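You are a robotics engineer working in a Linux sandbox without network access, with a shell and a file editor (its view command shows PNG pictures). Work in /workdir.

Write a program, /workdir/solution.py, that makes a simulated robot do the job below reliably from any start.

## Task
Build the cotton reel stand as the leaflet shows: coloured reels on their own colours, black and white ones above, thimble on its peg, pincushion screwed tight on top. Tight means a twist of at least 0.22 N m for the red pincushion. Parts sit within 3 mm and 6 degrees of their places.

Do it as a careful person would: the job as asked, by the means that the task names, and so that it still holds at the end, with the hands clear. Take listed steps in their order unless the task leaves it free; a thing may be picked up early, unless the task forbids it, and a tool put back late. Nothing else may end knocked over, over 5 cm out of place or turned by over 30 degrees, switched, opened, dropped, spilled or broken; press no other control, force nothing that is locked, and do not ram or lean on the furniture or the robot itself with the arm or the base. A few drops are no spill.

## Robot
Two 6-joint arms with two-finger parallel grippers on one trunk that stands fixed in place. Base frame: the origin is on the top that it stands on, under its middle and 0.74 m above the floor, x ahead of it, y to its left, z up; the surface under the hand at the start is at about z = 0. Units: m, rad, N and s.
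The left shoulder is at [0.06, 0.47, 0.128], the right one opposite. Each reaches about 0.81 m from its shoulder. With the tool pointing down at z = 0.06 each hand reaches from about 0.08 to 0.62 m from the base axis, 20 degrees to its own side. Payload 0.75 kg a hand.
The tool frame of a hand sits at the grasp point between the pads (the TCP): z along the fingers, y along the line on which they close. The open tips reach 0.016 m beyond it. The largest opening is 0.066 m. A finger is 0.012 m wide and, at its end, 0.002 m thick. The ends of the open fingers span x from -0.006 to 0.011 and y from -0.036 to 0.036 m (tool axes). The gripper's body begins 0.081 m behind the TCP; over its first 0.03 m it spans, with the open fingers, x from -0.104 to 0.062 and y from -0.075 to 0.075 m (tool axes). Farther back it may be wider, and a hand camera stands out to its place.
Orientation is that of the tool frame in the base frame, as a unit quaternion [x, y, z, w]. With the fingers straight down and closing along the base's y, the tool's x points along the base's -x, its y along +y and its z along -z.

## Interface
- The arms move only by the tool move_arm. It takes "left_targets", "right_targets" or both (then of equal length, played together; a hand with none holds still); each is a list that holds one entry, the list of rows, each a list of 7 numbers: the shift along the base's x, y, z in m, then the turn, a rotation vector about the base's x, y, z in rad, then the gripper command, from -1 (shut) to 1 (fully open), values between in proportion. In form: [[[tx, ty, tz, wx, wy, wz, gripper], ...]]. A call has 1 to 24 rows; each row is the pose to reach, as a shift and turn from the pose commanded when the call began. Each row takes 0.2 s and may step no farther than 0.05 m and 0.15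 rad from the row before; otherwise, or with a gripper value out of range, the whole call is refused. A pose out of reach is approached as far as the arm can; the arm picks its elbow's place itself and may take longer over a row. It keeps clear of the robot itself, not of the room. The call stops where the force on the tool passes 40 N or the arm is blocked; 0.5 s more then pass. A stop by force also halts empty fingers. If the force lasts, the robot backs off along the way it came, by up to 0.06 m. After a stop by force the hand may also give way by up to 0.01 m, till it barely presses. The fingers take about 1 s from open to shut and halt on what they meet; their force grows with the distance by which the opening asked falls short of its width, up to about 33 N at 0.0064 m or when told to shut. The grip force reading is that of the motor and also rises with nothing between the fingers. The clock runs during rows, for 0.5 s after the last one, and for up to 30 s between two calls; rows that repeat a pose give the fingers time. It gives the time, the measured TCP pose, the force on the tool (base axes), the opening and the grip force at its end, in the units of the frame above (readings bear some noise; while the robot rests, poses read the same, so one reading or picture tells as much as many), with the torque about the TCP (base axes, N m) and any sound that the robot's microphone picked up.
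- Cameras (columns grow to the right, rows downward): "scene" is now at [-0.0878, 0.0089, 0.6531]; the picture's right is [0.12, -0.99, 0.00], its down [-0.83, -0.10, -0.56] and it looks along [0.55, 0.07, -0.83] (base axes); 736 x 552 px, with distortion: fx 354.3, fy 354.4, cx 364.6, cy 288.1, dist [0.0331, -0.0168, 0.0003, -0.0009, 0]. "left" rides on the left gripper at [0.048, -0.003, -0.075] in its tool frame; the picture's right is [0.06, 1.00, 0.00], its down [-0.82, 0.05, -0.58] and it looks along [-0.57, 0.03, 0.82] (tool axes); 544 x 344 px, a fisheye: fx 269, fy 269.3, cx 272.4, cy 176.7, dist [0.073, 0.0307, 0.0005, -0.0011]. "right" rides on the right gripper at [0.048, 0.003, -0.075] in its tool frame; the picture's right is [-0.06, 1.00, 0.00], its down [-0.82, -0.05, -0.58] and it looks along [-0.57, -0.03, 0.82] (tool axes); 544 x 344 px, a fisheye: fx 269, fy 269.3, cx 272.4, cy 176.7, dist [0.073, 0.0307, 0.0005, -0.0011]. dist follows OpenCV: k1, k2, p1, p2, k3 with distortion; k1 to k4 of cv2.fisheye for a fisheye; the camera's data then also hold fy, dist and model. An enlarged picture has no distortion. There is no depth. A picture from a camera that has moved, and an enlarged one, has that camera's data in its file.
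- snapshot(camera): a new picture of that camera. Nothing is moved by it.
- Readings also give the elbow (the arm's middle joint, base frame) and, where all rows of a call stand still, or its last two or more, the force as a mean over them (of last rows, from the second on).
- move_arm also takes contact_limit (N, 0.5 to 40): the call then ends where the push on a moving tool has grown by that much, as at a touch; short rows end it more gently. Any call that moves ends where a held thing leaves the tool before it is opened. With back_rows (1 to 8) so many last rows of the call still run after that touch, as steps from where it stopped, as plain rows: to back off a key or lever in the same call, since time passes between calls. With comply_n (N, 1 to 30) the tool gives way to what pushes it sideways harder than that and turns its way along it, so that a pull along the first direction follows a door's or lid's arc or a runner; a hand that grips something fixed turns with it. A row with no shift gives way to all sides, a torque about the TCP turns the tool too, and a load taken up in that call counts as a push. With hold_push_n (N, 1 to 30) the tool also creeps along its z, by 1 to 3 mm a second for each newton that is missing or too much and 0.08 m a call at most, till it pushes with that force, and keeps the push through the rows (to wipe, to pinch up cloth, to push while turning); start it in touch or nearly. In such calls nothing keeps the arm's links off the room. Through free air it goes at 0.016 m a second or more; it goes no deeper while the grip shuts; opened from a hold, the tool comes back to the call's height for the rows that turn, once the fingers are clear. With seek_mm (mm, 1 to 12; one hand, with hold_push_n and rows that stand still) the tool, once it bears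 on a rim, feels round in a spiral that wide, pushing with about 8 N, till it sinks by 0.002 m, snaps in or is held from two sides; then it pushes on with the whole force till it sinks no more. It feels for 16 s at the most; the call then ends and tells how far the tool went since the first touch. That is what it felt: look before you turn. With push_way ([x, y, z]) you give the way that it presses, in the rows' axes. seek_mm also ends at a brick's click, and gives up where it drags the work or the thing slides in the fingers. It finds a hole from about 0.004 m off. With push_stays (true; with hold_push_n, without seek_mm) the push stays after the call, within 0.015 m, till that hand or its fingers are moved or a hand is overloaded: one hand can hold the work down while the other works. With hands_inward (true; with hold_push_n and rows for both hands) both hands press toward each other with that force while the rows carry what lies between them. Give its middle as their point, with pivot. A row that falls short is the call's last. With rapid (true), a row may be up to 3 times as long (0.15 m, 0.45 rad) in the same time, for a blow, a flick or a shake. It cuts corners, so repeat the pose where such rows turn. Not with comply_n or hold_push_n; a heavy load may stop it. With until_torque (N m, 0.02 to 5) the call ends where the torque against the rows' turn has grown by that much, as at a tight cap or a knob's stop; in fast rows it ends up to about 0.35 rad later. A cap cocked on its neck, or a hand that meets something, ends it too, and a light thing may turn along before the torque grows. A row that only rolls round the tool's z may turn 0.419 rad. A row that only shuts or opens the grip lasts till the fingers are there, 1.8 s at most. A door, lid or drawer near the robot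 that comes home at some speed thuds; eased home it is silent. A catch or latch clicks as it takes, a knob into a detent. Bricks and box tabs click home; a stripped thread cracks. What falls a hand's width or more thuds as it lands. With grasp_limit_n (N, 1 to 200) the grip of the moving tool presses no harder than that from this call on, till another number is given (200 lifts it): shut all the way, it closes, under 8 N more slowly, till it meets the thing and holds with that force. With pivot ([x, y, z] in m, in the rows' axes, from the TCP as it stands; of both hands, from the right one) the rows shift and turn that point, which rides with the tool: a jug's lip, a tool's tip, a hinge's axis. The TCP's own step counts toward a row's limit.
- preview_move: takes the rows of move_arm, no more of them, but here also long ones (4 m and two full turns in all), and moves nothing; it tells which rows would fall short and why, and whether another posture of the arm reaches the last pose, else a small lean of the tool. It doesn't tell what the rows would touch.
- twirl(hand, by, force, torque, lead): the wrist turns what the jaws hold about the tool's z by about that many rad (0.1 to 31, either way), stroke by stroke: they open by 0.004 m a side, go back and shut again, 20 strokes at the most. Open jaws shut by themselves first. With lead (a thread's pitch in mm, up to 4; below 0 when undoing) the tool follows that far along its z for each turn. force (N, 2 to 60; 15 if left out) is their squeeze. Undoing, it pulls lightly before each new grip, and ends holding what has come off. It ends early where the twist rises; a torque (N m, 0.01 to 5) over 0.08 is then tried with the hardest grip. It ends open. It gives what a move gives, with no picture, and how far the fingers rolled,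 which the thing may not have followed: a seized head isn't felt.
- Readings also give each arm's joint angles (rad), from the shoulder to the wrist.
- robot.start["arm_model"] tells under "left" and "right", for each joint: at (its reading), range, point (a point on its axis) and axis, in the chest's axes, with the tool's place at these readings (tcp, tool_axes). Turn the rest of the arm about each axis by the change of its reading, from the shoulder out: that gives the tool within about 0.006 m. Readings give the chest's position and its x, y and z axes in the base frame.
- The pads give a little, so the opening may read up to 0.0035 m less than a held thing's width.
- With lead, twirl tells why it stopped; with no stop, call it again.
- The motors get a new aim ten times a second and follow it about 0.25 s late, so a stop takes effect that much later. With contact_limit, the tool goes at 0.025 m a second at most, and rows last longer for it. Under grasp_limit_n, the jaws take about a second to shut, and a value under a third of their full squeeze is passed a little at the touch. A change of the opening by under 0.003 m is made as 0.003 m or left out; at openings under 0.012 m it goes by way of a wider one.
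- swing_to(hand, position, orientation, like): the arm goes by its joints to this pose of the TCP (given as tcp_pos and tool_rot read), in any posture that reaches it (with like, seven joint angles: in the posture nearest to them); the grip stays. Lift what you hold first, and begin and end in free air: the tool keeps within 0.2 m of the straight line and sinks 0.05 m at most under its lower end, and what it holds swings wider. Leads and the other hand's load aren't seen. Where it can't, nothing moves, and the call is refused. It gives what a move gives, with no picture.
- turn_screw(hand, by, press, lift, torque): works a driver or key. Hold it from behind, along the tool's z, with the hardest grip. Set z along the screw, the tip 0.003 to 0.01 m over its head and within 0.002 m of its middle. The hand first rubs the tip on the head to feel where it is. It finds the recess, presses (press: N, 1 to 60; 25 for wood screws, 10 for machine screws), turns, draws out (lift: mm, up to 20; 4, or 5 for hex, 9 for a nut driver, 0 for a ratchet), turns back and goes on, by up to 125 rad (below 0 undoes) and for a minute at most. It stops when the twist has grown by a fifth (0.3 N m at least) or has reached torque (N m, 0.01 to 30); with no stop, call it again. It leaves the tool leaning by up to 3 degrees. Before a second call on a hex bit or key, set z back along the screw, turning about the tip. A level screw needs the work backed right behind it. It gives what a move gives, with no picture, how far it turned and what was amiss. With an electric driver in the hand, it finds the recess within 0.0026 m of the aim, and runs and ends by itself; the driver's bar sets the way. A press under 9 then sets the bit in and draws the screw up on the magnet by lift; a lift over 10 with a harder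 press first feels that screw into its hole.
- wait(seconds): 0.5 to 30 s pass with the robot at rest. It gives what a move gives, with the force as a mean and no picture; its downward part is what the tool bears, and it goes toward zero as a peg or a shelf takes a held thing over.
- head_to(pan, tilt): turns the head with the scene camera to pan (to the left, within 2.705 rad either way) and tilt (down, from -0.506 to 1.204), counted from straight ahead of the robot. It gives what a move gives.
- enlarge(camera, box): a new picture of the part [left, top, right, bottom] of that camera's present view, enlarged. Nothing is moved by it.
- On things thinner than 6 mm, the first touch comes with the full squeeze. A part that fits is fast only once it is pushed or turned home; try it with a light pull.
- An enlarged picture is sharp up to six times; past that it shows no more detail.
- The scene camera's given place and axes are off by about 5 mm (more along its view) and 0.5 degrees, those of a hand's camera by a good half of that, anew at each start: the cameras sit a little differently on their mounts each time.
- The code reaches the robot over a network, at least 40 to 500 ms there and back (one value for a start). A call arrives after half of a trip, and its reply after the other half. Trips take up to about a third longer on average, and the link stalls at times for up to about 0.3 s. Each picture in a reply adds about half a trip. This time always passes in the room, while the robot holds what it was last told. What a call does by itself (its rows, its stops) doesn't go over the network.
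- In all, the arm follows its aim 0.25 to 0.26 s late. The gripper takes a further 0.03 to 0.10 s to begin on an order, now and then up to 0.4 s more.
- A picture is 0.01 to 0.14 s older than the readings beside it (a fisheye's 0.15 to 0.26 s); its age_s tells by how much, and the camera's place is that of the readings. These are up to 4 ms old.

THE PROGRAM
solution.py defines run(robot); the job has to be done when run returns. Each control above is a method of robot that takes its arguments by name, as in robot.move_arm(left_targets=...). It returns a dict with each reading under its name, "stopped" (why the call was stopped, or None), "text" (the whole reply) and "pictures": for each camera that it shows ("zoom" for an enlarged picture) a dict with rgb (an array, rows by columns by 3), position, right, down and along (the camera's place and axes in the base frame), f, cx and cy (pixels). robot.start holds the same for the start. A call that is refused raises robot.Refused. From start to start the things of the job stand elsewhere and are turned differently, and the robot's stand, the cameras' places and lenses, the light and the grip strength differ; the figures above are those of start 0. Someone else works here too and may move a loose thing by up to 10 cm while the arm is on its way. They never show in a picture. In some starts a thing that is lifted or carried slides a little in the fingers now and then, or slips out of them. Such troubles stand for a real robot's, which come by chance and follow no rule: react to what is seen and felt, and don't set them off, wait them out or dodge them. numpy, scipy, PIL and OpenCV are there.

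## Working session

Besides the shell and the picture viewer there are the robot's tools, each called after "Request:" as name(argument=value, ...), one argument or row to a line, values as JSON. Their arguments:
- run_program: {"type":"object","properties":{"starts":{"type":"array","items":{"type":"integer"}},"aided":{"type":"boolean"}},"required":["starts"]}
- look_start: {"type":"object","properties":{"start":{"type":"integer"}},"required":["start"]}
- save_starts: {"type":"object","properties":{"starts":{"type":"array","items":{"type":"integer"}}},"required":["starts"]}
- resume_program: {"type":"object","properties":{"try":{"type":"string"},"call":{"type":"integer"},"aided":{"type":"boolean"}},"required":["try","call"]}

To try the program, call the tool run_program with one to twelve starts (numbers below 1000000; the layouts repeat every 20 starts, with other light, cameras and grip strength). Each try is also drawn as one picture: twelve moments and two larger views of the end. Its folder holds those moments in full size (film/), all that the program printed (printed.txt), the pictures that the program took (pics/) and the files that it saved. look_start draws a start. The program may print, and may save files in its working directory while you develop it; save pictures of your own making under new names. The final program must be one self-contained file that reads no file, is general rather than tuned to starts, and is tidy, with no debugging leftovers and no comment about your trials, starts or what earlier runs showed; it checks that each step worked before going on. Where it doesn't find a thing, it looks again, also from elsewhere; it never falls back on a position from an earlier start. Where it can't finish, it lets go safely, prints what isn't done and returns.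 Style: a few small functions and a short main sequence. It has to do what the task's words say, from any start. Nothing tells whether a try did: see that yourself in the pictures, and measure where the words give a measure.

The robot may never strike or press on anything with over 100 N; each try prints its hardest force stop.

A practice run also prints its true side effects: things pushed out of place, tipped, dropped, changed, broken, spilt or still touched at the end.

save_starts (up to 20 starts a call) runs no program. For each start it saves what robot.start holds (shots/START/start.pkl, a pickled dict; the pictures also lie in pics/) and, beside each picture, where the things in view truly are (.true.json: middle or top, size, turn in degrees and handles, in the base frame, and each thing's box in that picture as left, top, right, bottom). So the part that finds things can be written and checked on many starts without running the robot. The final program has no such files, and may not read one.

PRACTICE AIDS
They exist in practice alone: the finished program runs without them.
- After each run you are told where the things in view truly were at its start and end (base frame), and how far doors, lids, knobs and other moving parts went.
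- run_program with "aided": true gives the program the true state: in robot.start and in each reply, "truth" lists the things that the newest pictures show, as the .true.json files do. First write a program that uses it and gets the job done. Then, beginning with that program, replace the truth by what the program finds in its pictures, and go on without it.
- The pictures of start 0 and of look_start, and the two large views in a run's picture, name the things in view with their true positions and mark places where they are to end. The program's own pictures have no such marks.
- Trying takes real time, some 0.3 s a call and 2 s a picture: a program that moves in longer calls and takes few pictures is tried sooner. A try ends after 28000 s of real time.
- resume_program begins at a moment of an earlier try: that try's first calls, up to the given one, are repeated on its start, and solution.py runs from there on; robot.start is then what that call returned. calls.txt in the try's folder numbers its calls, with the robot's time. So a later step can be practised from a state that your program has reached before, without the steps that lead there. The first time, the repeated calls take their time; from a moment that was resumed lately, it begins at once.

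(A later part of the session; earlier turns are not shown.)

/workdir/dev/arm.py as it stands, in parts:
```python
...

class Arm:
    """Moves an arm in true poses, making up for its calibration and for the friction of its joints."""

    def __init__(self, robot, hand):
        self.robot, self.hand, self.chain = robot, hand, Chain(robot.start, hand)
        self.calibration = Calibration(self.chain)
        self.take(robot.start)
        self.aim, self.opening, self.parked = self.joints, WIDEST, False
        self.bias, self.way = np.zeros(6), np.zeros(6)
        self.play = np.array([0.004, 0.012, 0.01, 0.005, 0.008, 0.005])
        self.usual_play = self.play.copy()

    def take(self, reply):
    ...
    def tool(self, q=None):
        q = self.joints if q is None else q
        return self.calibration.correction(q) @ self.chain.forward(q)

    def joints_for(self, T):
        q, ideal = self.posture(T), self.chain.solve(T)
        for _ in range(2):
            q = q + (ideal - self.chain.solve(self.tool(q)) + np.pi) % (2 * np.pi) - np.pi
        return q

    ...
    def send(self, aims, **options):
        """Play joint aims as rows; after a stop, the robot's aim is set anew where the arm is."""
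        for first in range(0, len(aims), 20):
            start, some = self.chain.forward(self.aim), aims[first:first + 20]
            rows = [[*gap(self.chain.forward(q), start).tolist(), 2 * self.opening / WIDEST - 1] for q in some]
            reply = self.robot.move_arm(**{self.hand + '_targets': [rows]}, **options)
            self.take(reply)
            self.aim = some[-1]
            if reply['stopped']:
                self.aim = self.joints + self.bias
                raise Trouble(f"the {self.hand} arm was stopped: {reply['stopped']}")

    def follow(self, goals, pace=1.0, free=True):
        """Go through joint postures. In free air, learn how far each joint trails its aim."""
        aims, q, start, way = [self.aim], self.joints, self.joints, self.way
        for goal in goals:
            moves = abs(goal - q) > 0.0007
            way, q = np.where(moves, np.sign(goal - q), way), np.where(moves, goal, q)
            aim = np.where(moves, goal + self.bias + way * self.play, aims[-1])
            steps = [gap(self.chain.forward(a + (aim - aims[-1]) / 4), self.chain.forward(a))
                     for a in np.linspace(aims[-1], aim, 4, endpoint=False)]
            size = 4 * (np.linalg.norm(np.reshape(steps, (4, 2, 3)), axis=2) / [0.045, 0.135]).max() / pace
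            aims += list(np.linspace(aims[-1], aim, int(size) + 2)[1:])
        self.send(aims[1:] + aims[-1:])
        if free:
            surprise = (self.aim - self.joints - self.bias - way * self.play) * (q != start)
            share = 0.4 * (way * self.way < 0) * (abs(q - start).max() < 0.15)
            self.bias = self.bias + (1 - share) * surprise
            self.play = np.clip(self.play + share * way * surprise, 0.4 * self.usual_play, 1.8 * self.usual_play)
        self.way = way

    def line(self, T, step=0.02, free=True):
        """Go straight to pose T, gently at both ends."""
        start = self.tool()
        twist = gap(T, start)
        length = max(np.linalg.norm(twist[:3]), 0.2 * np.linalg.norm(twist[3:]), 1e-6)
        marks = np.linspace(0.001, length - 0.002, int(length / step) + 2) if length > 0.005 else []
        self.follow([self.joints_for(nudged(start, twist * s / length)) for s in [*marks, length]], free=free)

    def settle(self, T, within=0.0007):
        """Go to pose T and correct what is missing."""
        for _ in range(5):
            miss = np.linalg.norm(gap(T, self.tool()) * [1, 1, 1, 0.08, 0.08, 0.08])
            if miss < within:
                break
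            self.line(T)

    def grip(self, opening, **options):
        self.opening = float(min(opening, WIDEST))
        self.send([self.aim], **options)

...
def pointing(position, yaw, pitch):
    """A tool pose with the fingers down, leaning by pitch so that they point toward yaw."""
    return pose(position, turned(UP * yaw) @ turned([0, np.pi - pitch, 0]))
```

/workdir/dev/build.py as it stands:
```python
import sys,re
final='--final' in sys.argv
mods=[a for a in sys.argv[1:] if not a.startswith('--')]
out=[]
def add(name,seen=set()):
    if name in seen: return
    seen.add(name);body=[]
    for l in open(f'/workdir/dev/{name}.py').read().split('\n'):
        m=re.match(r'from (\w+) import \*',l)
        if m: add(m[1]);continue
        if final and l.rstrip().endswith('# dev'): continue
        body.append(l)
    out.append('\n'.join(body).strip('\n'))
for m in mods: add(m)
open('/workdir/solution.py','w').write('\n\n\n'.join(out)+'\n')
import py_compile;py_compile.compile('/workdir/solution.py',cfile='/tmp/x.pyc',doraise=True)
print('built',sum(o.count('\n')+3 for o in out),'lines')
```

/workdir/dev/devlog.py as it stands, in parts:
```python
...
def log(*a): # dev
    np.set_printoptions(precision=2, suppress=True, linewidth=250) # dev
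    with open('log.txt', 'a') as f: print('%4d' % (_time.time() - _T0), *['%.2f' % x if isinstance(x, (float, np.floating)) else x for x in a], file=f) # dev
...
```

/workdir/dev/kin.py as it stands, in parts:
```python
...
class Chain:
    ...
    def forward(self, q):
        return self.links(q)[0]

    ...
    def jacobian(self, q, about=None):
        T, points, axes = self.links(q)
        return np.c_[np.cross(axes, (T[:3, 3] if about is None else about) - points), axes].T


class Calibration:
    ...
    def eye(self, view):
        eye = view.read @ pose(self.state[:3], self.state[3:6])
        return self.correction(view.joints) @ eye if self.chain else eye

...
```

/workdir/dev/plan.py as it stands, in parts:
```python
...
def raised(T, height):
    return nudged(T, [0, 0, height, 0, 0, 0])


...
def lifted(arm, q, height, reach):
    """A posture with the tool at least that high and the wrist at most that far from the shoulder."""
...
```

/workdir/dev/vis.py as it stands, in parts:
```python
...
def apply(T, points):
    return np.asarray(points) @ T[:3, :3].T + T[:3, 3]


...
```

```bash
cd /workdir; python3 - <<'E'
s=open('dev/arm.py').read()
s=s.replace('''class Arm:
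''','''class Friction:
    """Kalman filter for how far each joint trails its aim: a bias, and some play against the way it last moved."""

    def __init__(self, chain):
        self.chain = chain
        play = np.array([0.0025, 0.011, 0.005, 0.0015, 0.0025, 0.0015])
        self.state, self.cover = np.r_[np.zeros(6), play], np.diag(np.r_[np.full(6, 0.015), 0.25 * play] ** 2)

    def slopes(self, q, way):
        reach = np.linalg.norm((self.chain.forward(q)[:3, 3] - self.chain.shoulder)[:2])
        return np.c_[np.eye(6), np.diag(way * [1, 0.2 + 1.9 * reach, 1, 1, 1, 1])]

    def lead(self, q, way):
        return self.slopes(q, way) @ self.state

    def update(self, start, q, way, lead, moved):
        spread = np.linalg.pinv(self.chain.jacobian(q)) * np.repeat([0.0004, 0.002], 3)
        wobble = spread @ spread.T * min(abs(q - start).max() / 0.01, 1)
        self.cover[:6, :6] += wobble + np.eye(6) * (0.0006 + 0.01 * min(abs(q - start).max(), 1)) ** 2
        H, noise = self.slopes(q, way), wobble / 2 + np.diag(np.where(moved, 0.0007, 1) ** 2)
        gain = self.cover @ H.T @ np.linalg.inv(H @ self.cover @ H.T + noise)
        self.state = self.state + gain @ (lead - H @ self.state)
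        self.cover = self.cover - gain @ H @ self.cover


class Arm:
''')
s=s.replace('''        self.bias, self.way = np.zeros(6), np.zeros(6)
        self.play = np.array([0.004, 0.012, 0.01, 0.005, 0.008, 0.005])
        self.usual_play = self.play.copy()
''','''        self.friction, self.way = Friction(self.chain), np.zeros(6)
''')
s=s.replace("self.aim = self.joints + self.bias\n","self.aim = self.joints + self.friction.lead(self.joints, self.way)\n")
s=s.replace("goal + self.bias + way * self.play, aims[-1])","goal + self.friction.lead(goal, way), aims[-1])")
a=s.index("            surprise = ");b=s.index("        self.way = way")
s=s[:a]+"            self.friction.update(start, self.joints, way, self.aim - self.joints, q != start)\n"+s[b:]
a=s.index("    def settle");b=s.index("    def grip")
s=s[:a]+'''    def settle(self, T, point, within):
        """Shift sideways, by the light joints, till a point that rides with the tool is where pose T would have it."""
        for _ in range(4):
            now = apply(self.tool(), point)
            miss = (apply(T, point) - now)[:2]
            if np.linalg.norm(miss) < within:
                break
            share = np.array([0.4, 0, 0, 1, 1, 0])
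            self.follow([self.joints + share * (np.linalg.pinv(self.chain.jacobian(self.joints, now)[:2] * share, 0.1) @ miss)])

'''+s[b:]
open('dev/arm.py','w').write(s)
E
cat > dev/x_servo.py <<'E'
from plan import *
from devlog import *
def run(robot):
    A=[Arm(robot,h) for h in ('left','right')];rng=np.random.default_rng(0)
    for a in A:
        a.follow([lifted(a,a.joints,.26,.57),a.joints_for(pointing([.3,a.chain.shoulder[1],.28],0,.25))])
    P=np.array([-.005,0,.03])
    for a in A:
        s=np.sign(a.chain.shoulder[1])
        for i in range(10):
            r=rng.uniform(.4,.58);az=-s*rng.uniform(.1,.35);T=pointing(a.chain.shoulder*[1,1,0]+[r*np.cos(az),r*np.sin(az),rng.uniform(.13,.19)],az+rng.uniform(-.6,.6),rng.uniform(.35,.6))
            E=[];err=lambda G: E.append(((apply(a.tool(),P)-apply(G,P))*1e3).round(1))
            q=a.joints_for(raised(T,.015));up=lifted(a,q,T[2,3]+.05,.585);a.follow([up,.9*q+.1*up,q]);err(raised(T,.015))
            for g in (.008,.003): a.line(raised(T,g));err(raised(T,g))
            t=a.reply['time_s'];a.settle(raised(T,.003),P,.0005);err(raised(T,.003));t=a.reply['time_s']-t
            a.line(raised(T,-.004),.004,free=False);err(raised(T,-.004))
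            a.line(raised(T,-.03),.008,free=False);err(raised(T,-.03))
            a.line(raised(T,.03),.012);err(raised(T,.03))
            log(a.hand[0],'%.2f'%r,*E,'%.0f'%t)
        log(a.friction.state*1e3)
        a.follow([a.joints_for(pointing([.3,a.chain.shoulder[1],.28],0,.25))])
E
python3 dev/build.py x_servo
```

```text
built 933 lines
```

Request:
run_program(
  starts=[8],
)

```text
start 8: the program ran to its end; ended at 265 s after 163 calls; force stops 0; side effects: none; picture: runs/011_start8/film.png
truly, at the start (base frame, m): reel stand foot middle [0.307, -0.082, 0.087], turned -91.0 degrees; red cotton reel middle [0.27, 0.239, 0.021], turned 101.0 degrees; orange cotton reel middle [0.302, -0.278, 0.021], turned -106.0 degrees; yellow cotton reel middle [0.093, 0.157, 0.021], turned 141.0 degrees; green cotton reel middle [0.02, 0.272, 0.021], turned 15.0 degrees; teal cotton reel middle [0.395, -0.239, 0.021], turned 23.0 degrees; blue cotton reel middle [0.095, 0.262, 0.021], turned -65.0 degrees; purple cotton reel middle [0.165, 0.258, 0.021], turned 23.0 degrees; pink cotton reel middle [0.352, 0.066, 0.021], turned -73.0 degrees; white cotton reel middle [0.194, -0.229, 0.021], turned 83.0 degrees; black cotton reel middle [0.09, 0.019, 0.021], turned 17.0 degrees; white cotton reel middle [0.144, 0.333, 0.021], turned 12.0 degrees; black cotton reel middle [0.187, 0.078, 0.021], turned -119.0 degrees; silver thimble middle [0.38, 0.146, 0.012], turned 136.0 degrees; long turned pillar middle [0.065, -0.223, 0.034], turned -133.0 degrees; round tier middle [0.251, -0.418, 0.02], turned 99.0 degrees
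truly, at the end (base frame, m): reel stand foot middle [0.307, -0.082, 0.087], turned -91.0 degrees; red cotton reel middle [0.27, 0.239, 0.021], turned 101.0 degrees; orange cotton reel middle [0.302, -0.278, 0.021], turned -106.0 degrees; yellow cotton reel middle [0.093, 0.157, 0.021], turned 141.0 degrees; green cotton reel middle [0.02, 0.272, 0.021], turned 15.0 degrees; teal cotton reel middle [0.395, -0.239, 0.021], turned 23.0 degrees; blue cotton reel middle [0.095, 0.262, 0.021], turned -65.0 degrees; purple cotton reel middle [0.165, 0.258, 0.021], turned 23.0 degrees; pink cotton reel middle [0.352, 0.066, 0.021], turned -73.0 degrees; white cotton reel middle [0.194, -0.229, 0.021], turned 83.0 degrees; black cotton reel middle [0.09, 0.019, 0.021], turned 17.0 degrees; white cotton reel middle [0.144, 0.333, 0.021], turned 12.0 degrees; black cotton reel middle [0.187, 0.078, 0.021], turned -119.0 degrees; silver thimble middle [0.38, 0.146, 0.012], turned 136.0 degrees; long turned pillar middle [0.065, -0.223, 0.034], turned -133.0 degrees; round tier middle [0.251, -0.418, 0.02], turned 99.0 degrees
```

```bash
cd /workdir; cat runs/011_start8/log.txt
```

```text
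   8 l 0.51 [-4.9 -6.9 -6.8] [-0.4  0.8 -0.7] [ 0.6  0.8 -0.6] [-0.2  0.1 -0.7] [-0.2 -0.2 -0.8] [-1.5  0.2 -0.2] [-0.4 -0.1 -1.2] 2
  15 l 0.56 [ 0.5 -3.5  1. ] [-0.2  0.  -1. ] [ 0.6  0.5 -0.5] [-0.2  0.2 -1.4] [ 0.4 -0.9  1.6] [-0.3 -0.7  1.4] [0.8 0.2 0.7] 2
  22 l 0.55 [-1.1  3.2 -1.4] [-0.2 -2.2  1.2] [-0.1 -1.5 -0.4] [-0.1 -0.7 -0. ] [-0.5  0.2 -1.6] [-0.6  0.5 -0.1] [ 0.2  0.2 -1.5] 4
  29 l 0.43 [-1.5 -0.3  1.7] [0.4 0.2 1.8] [ 0.4 -0.3  0.8] [ 0.4 -0.3  0.8] [0.3 1.1 0.5] [0.1 0.7 2. ] [-0.1  0.9  0.6] 0
  34 l 0.41 [ 1.8 -1.9  4.2] [-0.5  0.5 -1.3] [0.1 0.3 0.1] [0.1 0.3 0.1] [-0.8  0.5  0.2] [-0.8 -0.3  0.2] [-0.9  1.6 -1.2] 0
  41 l 0.47 [-0.8 -3.4 -1.2] [0.8 0.2 0.4] [0.8 0.5 0.2] [ 0.3 -0.  -1.3] [-0.2 -0.2 -0.5] [-0.6 -0.3 -0.2] [-0.4 -1.1 -0.8] 4
  47 l 0.52 [ 1.   3.5 -1.6] [-0.9 -1.  -0.5] [-0.4 -1.4  0.5] [-0.4  0.   0.1] [-0.9  1.3 -2.4] [-0.4  0.8 -0.5] [-0.9  0.6 -1.6] 1
  52 l 0.46 [ 1.7 -1.8  2. ] [-0.2  1.   1.1] [-0.8  1.   1.7] [0.2 0.4 1.2] [-0.3  0.   1.1] [ 0.  -0.4  2.3] [ 0.3  0.3 -0.2] 1
  59 l 0.50 [-1.3  0.3 -1.4] [0.3 0.7 0.8] [ 0.7  0.4 -1. ] [-0.9 -0.5 -3.7] [-0.2  0.2  0.6] [-1.1  0.6  0.5] [ 1.1  1.5 -1.4] 4
  65 l 0.56 [-0.2  0.3 -1.5] [-0.4 -0.6 -0.7] [-0.8 -0.7  1.1] [ 0.1  0.3 -0.2] [-0.4 -0.4  0.4] [-1.3 -0.2  1.3] [ 0.4 -1.1 -0.4] 1
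  65 [  7.65 -21.9   15.57 -19.39 -28.83  13.41   1.9   10.31   5.74   1.63   2.91   1.7 ]
  71 r 0.54 [-1.9  4.7 -1.1] [ 0.1 -1.1 -7.1] [-0.4  0.2 -2.8] [-0.4  0.2 -2.8] [-0.3  0.6 -3.4] [-0.4 -1.  -0.5] [ 0.2 -0.8 -8.2] 0
  78 r 0.43 [1.1 0.6 5.4] [-0.9 -0.   2.4] [-0.7  0.2  2. ] [-0.4  0.2  0.2] [0.1 0.1 1.1] [-0.6 -0.2 -0.1] [ 0.8 -0.2 -4.9] 1
  84 r 0.47 [-0.8 -1.3  2.7] [-0.7  0.1  0.2] [-1.2  0.8 -0.8] [-0.3 -0.3 -2.7] [-0.3 -0.1 -0.3] [ 0.2 -0.2  0.7] [ 1.3 -1.  -5. ] 3
  89 r 0.52 [ 0.9 -0.4  9.2] [-1.1 -0.3 -6.2] [-0.4  0.3 -1.6] [-0.4  0.3 -1.6] [ 0.9 -0.8  2.4] [ 0.5 -0.7  0.7] [ 1.1  0.5 -7.1] 0
  96 r 0.51 [-0.1 -1.9  5. ] [-0.6 -0.6 -1.5] [-0.5  2.1  1.8] [-1.2  0.2 -2.8] [-0.7  1.2  1.1] [-0.6  0.6  1.2] [ 0.1  1.3 -5.7] 4
 102 r 0.48 [ 1.  -1.3  0.8] [-0.5  0.5  0.6] [-0.8  0.6  2.7] [-0.3  0.3  2.4] [-0.   0.1  3.4] [-0.3 -0.1  3. ] [ 0.7  0.4 -0.2] 1
 109 r 0.54 [ 0.4 -0.4  1.9] [-1.2  1.4  1.1] [ 0.1  1.2 -0.1] [-0.4 -0.2 -4.1] [-0.4  0.6 -0.2] [-1.2  0.4  0.9] [ 0.2  0.8 -5.9] 4
 115 r 0.53 [1.9 1.1 1.8] [-0.6  1.   0.4] [-0.3 -1.9  2.2] [-0.1 -0.2  2. ] [-0.5  1.6  4.5] [-0.5  1.   4.8] [-0.1  0.9 -0.3] 1
 123 r 0.57 [-0.2 -2.7  3.1] [-0.1 -1.  -0.3] [-0.9  1.6  0.3] [-0.5  1.2 -1.6] [0.  0.6 0.8] [-0.2 -0.   0.2] [ 1.8  1.  -2.6] 4
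 128 r 0.57 [ 0.1 -1.5  3.2] [ 0.3  1.8 -2.4] [-1.9  1.6 -1.5] [-0.4  0.  -2.9] [ 0.2 -0.4 -0.3] [-0.4 -0.5  2.9] [ 0.8  0.4 -1.4] 2
 128 [  6.34 -18.91   2.41 -23.17 -11.59  12.3    2.48   7.17   9.37   1.89   3.89   1.8 ]
```

```bash
cd /workdir && ls && ls dev runs && wc -l dev/*.py && cat dev/build.py dev/vis.py
```

```text
dev
pics
runs
shots
solution.py
start0
dev:
arm.py
base0.py
build.py
cal1.py
cal2.py
cal3.py
cal4.py
cal5.py
cal6.py
cal7.py
cal8.py
cell.py
dbg.py
devlog.py
job.py
kin.py
mont.py
parts.py
plan.py
plot.py
survey.py
t_col.py
t_spots.py
t_sur.py
vis.py
x_collect.py
x_servo.py

runs:
002_start7
003_start7
004_start7
005_start7
006_start10
006_start3
006_start7
007_start0
007_start1
007_start2
007_start3
007_start4
007_start5
007_start6
007_start7
007_start8
007_start9
008_start3
009_start3
010_start3
011_start8
  145 dev/arm.py
   46 dev/base0.py
   17 dev/build.py
   57 dev/cal1.py
   21 dev/cal2.py
   16 dev/cal3.py
   35 dev/cal4.py
   27 dev/cal5.py
   33 dev/cal6.py
   68 dev/cal7.py
   22 dev/cal8.py
  130 dev/cell.py
   19 dev/dbg.py
   22 dev/devlog.py
  160 dev/job.py
  102 dev/kin.py
   14 dev/mont.py
  159 dev/parts.py
  111 dev/plan.py
   12 dev/plot.py
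  116 dev/survey.py
   23 dev/t_col.py
   18 dev/t_spots.py
   20 dev/t_sur.py
  258 dev/vis.py
   17 dev/x_collect.py
   21 dev/x_servo.py
 1689 total
import sys,re
final='--final' in sys.argv
mods=[a for a in sys.argv[1:] if not a.startswith('--')]
out=[]
def add(name,seen=set()):
    if name in seen: return
    seen.add(name);body=[]
    for l in open(f'/workdir/dev/{name}.py').read().split('\n'):
        m=re.match(r'from (\w+) import \*',l)
        if m: add(m[1]);continue
        if final and l.rstrip().endswith('# dev'): continue
        body.append(l)
    out.append('\n'.join(body).strip('\n'))
for m in mods: add(m)
open('/workdir/solution.py','w').write('\n\n\n'.join(out)+'\n')
import py_compile;py_compile.compile('/workdir/solution.py',cfile='/tmp/x.pyc',doraise=True)
print('built',sum(o.count('\n')+3 for o in out),'lines')
import cv2
import numpy as np
from scipy.optimize import linear_sum_assignment
from scipy.spatial.transform import Rotation

UP = np.array([0.0, 0.0, 1.0])


# ---------------------------------------------------------------- poses

def turned(vector):
    return cv2.Rodrigues(np.array(vector, float))[0]


def pose(position=(0, 0, 0), turn=(0, 0, 0)):
    """A 4x4 pose from a position and a rotation vector or matrix."""
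    T = np.eye(4)
    T[:3, :3] = turn if np.ndim(turn) == 2 else turned(turn)
    T[:3, 3] = position
    return T


def inverse(T):
    return pose(-T[:3, :3].T @ T[:3, 3], T[:3, :3].T)


def apply(T, points):
    return np.asarray(points) @ T[:3, :3].T + T[:3, 3]


def nudged(T, twist):
    """T shifted by twist[:3] and turned about its own origin by twist[3:]."""
    return pose(T[:3, 3] + twist[:3], turned(twist[3:]) @ T[:3, :3])


def gap(T, start):
    """The twist that nudges start into T."""
    turn = Rotation.from_matrix(T[:3, :3] @ start[:3, :3].T).as_rotvec()
    return np.r_[T[:3, 3] - start[:3, 3], turn]


def unit(v):
    return v / (np.linalg.norm(v, axis=-1, keepdims=True) + 1e-12)


# ---------------------------------------------------------------- pictures

class View:
    """A picture and its camera; eye is the camera's pose, which may be corrected later."""

    def __init__(self, picture):
        self.data = picture
        axes = np.array([picture['right'], picture['down'], picture['along']], float).T
        self.read = pose(picture['position'], Rotation.from_matrix(axes).as_matrix())
        self.eye = self.read.copy()
        self.rgb = cv2.GaussianBlur(picture['rgb'].astype(np.float32), (0, 0), 0.8)
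        self.size = np.array(self.rgb.shape[1::-1])
        self.covers = []

    def pixels(self, points):
        d, local = self.data, apply(inverse(self.eye), points)
        xy = local[..., :2] / np.maximum(local[..., 2:], 1e-3)
        r = np.linalg.norm(xy, axis=-1, keepdims=True) + 1e-9
        if d.get('model') == 'fisheye':
            a = np.arctan(r)
            xy = xy / r * a * np.polyval([*d['dist'][::-1], 1], a * a)
        elif d.get('model') == 'radial':
            xy = xy * np.polyval([*d['dist'][1::-1], 1], np.minimum(r * r, 2))
        return xy * [d['f'], d.get('fy', d['f'])] + [d['cx'] - 0.5, d['cy'] - 0.5]

    def colours(self, pixels):
        flat = pixels.reshape(len(pixels), -1, 2).astype(np.float32)
        found = cv2.remap(self.rgb, flat, None, cv2.INTER_LINEAR, borderMode=cv2.BORDER_REPLICATE)
        return found.reshape(pixels.shape[:-1] + (3,))

    def shows(self, pixels):
        inside = ((pixels > 3) & (pixels < self.size - 4)).all(axis=-1)
        for hull in self.covers:
            edge = np.roll(hull, -1, axis=0) - hull
            offset = pixels[..., None, :] - hull
            inside &= (edge[:, 0] * offset[..., 1] < edge[:, 1] * offset[..., 0]).any(axis=-1)
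        return inside


def tone(rgb):
    """Log colour with the brightness played down, so that steps hardly depend on the light."""
    level = np.log(np.asarray(rgb, np.float32) + 12)
    return 1.5 * level - 1.1 * level.mean(axis=-1, keepdims=True)


# ---------------------------------------------------------------- shapes

class Shape:
    """Edges to look for (with the colours inside and outside of each) and cylinders that hide things."""

    def __init__(self):
        self.edges, self.sides, self.solids = [], [], []

    def add(self, points, inward, inside, outside):
        step = np.zeros(3) if outside is None else unit(tone(inside) - tone(outside))
        along = unit(np.gradient(points, axis=0))
        self.edges.append(np.hstack(np.broadcast_arrays(points, along, inward, step)))

    def ring(self, r, z, inside=None, outside=None, at=(0, 0), count=36):
        angle = np.arange(-1, count + 1) * 2 * np.pi / count
        out = np.c_[np.cos(angle), np.sin(angle), 0 * angle]
        self.add(r * out + [*at, z], -out, inside, outside)
        self.edges[-1] = self.edges[-1][1:-1]

    def line(self, start, end, inward, inside=None, outside=None, count=8):
        self.add(np.linspace(start, end, count), np.array(inward, float), inside, outside)

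    def side(self, low, high, inside=None, outside=None, at=(0, 0), count=8):
        """The outline of a cone between (radius, height) low and high."""
        step = np.zeros(3) if outside is None else unit(tone(inside) - tone(outside))
        slope = (high[0] - low[0]) / (high[1] - low[1])
        self.sides += [[*at, r, z, slope, sign, *step] for r, z in np.linspace(low, high, count) for sign in (-1, 1)]

    def solid(self, r, low, high, at=(0, 0)):
        self.solids.append([*at, r, low, high])

    def include(self, other, T):
        """Add the edges and cylinders of another shape, standing upright at pose T."""
        R, lift = T[:3, :3], T[2, 3]
        self.edges += [np.c_[apply(T, e[:, :3]), e[:, 3:6] @ R.T, e[:, 6:9] @ R.T, e[:, 9:]] for e in other.edges]
        self.sides += [[*apply(T, [x, y, 0])[:2], r, z + lift, *rest] for x, y, r, z, *rest in other.sides]
        self.solids += [[*apply(T, [x, y, 0])[:2], r, low + lift, high + lift] for x, y, r, low, high in other.solids]

    def outline(self, eye):
        """Rows of point, tangent, inward direction and colour step, as seen from eye."""
        rows = list(self.edges)
        if self.sides:
            table = np.array(self.sides)
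            x, y, r, z, slope, sign = table[:, :6].T
            touch = (r - slope * (z - eye[2])) / np.hypot(eye[0] - x, eye[1] - y)
            angle = np.arctan2(eye[1] - y, eye[0] - x) + sign * np.arccos(np.clip(touch, -1, 1))
            out = np.c_[np.cos(angle), np.sin(angle), 0 * angle]
            rows.append(np.c_[np.c_[x, y, z] + r[:, None] * out, unit(UP + slope[:, None] * out), -out, table[:, 6:]])
        return np.vstack(rows)

    def hides(self, points, eye, swell=0.0):
        if not self.solids:
            return np.zeros(len(points), bool)
        x, y, r, low, high = np.array(self.solids).T[..., None]
        way = eye - points
        dx, dy = points[:, 0] - x, points[:, 1] - y
        ends = np.sort([(low - swell - points[:, 2]) / way[:, 2], (high + swell - points[:, 2]) / way[:, 2]], axis=0)
        t = np.clip(-(dx * way[:, 0] + dy * way[:, 1]) / (way[:, 0] ** 2 + way[:, 1] ** 2 + 1e-12),
                    np.maximum(ends[0], 0), ends[1])
        crossed = np.hypot(dx + t * way[:, 0], dy + t * way[:, 1]) < r + swell
        return (crossed & (ends[1] > 0) & (ends[0] < 1)).any(axis=0)


class Thing:
    """A shape at a pose."""

    def __init__(self, kind, T):
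        self.kind, self.pose = kind, T

    def hides(self, points, view):
        back = inverse(self.pose)
        return self.kind.hides(apply(back, points), apply(back, view.eye[:3, 3]), 0.001)

    def posts(self):
        """Upright cylinders that contain it, as rows of x, y, radius and top."""
        x, y, r, low, high = np.array(self.kind.solids).T
        lean = np.linalg.norm(self.pose[:2, 2])
        levels = np.linspace(high, low, 1 if lean < 0.1 else 4)
        return np.vstack([np.insert(apply(self.pose, np.c_[x, y, z]) + np.outer(lean * r, UP), 2, r, axis=1) for z in levels])


# ---------------------------------------------------------------- fitting shapes to pictures

def visible_edges(view, shape, T, blockers=()):
    """Points, pixels, outward normals and colour steps of the edges that the view can show."""
    eye = apply(inverse(T), view.eye[:3, 3])
    rows = shape.outline(eye)
    points = apply(T, rows[:, :3])
    pixels = view.pixels(points)
    keep = view.shows(pixels) & ~shape.hides(rows[:, :3], eye, -0.0002)
    for other in blockers:
        keep &= ~other.hides(points, view)
    along = unit(view.pixels(apply(T, rows[:, :3] + 1e-4 * rows[:, 3:6])) - pixels)
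    normals = along[:, ::-1] * [1, -1]
    inward = view.pixels(apply(T, rows[:, :3] + 1e-4 * rows[:, 6:9])) - pixels
    normals *= np.where((normals * inward).sum(axis=1) > 0, -1, 1)[:, None]
    return points[keep], pixels[keep], normals[keep], rows[keep, 9:], keep


def edge_match(inner, outer, steps):
    """0 to 1: how much a pair of tones looks like the edge that is looked for."""
    change = inner - outer
    size = np.linalg.norm(change, axis=-1) + 1e-6
    agree = np.where(steps.any(axis=-1), (change * steps).sum(axis=-1) / size, 0.6)
    return size ** 2 / (size ** 2 + 0.12 ** 2) * np.clip(0.25 + 0.9 * agree, 0, 1) ** 1.5


def edge_offsets(view, pixels, normals, steps, spread):
    """For each edge point, how far along its normal the likeliest edge lies, and how good that is."""
    reach = int(2.5 * spread) + 3
    s = np.arange(-reach, reach + 1)
    strip = view.colours(pixels[:, None] + s[:, None] * normals[:, None])
    tones = tone(strip)
    slope = np.linalg.norm(strip[:, 2:] - strip[:, :-2], axis=-1)
    before, here, after = slope[:, :-2], slope[:, 1:-1], slope[:, 2:]
    good = edge_match(tones[:, :-4], tones[:, 4:], steps[:, None]) * ((here >= before) & (here > after))
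    good *= 0.6 + 0.4 * here / (here.max(axis=1, keepdims=True) + 1e-6)
    place = s[2:-2] + 0.5 * (before - after) / np.minimum(before - 2 * here + after, -1e-6)
    best = np.arange(len(good)), np.argmax(good * np.exp(-0.5 * (s[2:-2] / spread) ** 2), axis=1)
    return np.where(good[best] > 0, place[best], 0), good[best]


def refine(view, shape, T, prior, weight, blockers=(), spreads=(5, 4, 3, 2.5, 2, 1.5, 1.5, 1.5)):
    """Pull pose T onto the picture's edges. Gives the pose, its score and the edges' information matrix."""
    score, information = 0.0, np.zeros((6, 6))
    for spread in spreads:
        points, pixels, normals, steps, _ = visible_edges(view, shape, T, blockers)
        if len(points) < 12:
            return T, 0.0, np.zeros((6, 6))
        offsets, good = edge_offsets(view, pixels, normals, steps, spread)
        moved = view.pixels(points[:, None] + 1e-5 * np.eye(3)) - pixels[:, None]
        pull = (moved * normals[:, None]).sum(axis=-1) / 1e-5
        J = np.c_[pull, np.cross(points - T[:3, 3], pull)]
        twist = np.zeros(6)
        for _ in range(3):
            w = good / (1 + ((offsets - J @ twist) / (0.6 * spread)) ** 2) ** 2 / spread ** 2
            information = J.T @ (J * w[:, None])
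            twist = np.linalg.solve(information + weight, J.T @ (w * offsets) + weight @ gap(prior, T))
        T = nudged(T, twist)
        score = np.sum(good * np.exp(-0.5 * ((offsets - J @ twist) / 1.2) ** 2)) / (len(good) + 10)
    return T, score, information


def coarse_shifts(view, shape, T, reach, blockers=(), count=3):
    """The few shifts of the whole outline, within reach pixels, that match the picture best."""
    _, pixels, normals, steps, _ = visible_edges(view, shape, T, blockers)
    if len(pixels) < 12:
        return []
    some = slice(None, None, len(pixels) // 130 + 1)
    pixels, normals, steps = pixels[some, None], normals[some, None], steps[some, None]
    stride = max(1.5, reach / 20)
    line = np.arange(-reach, reach + stride, stride)
    shifts = np.stack(np.meshgrid(line, line), axis=-1).reshape(-1, 2)
    inner, outer = (tone(view.colours(pixels + shifts + k * (1 + stride) * normals)) for k in (-1, 1))
    scores = edge_match(inner, outer, steps).mean(axis=0).reshape(len(line), -1).astype(np.float32)
    peaks = np.flatnonzero(scores == cv2.dilate(scores, np.ones((5, 5))))
    return shifts[peaks[np.argsort(-scores.ravel()[peaks])[:count]]]


def locate(view, shape, prior, spread, reach, blockers=()):
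    """Find a shape near its expected pose. spread: the prior's deviations; reach: search radius in metres."""
    weight = np.diag(1 / np.square(spread))
    middle = apply(prior, shape.outline(np.ones(3))[:, :3].mean(axis=0))
    scale = apply(inverse(view.eye), middle)[2] / view.data['f']
    starts = [np.zeros(2), *coarse_shifts(view, shape, prior, reach / scale, blockers)]
    fits = [refine(view, shape, nudged(prior, np.r_[view.eye[:3, :2] @ s * scale, 0, 0, 0]), prior, weight, blockers)
            for s in starts]
    return max(fits, key=lambda fit: fit[1])
```

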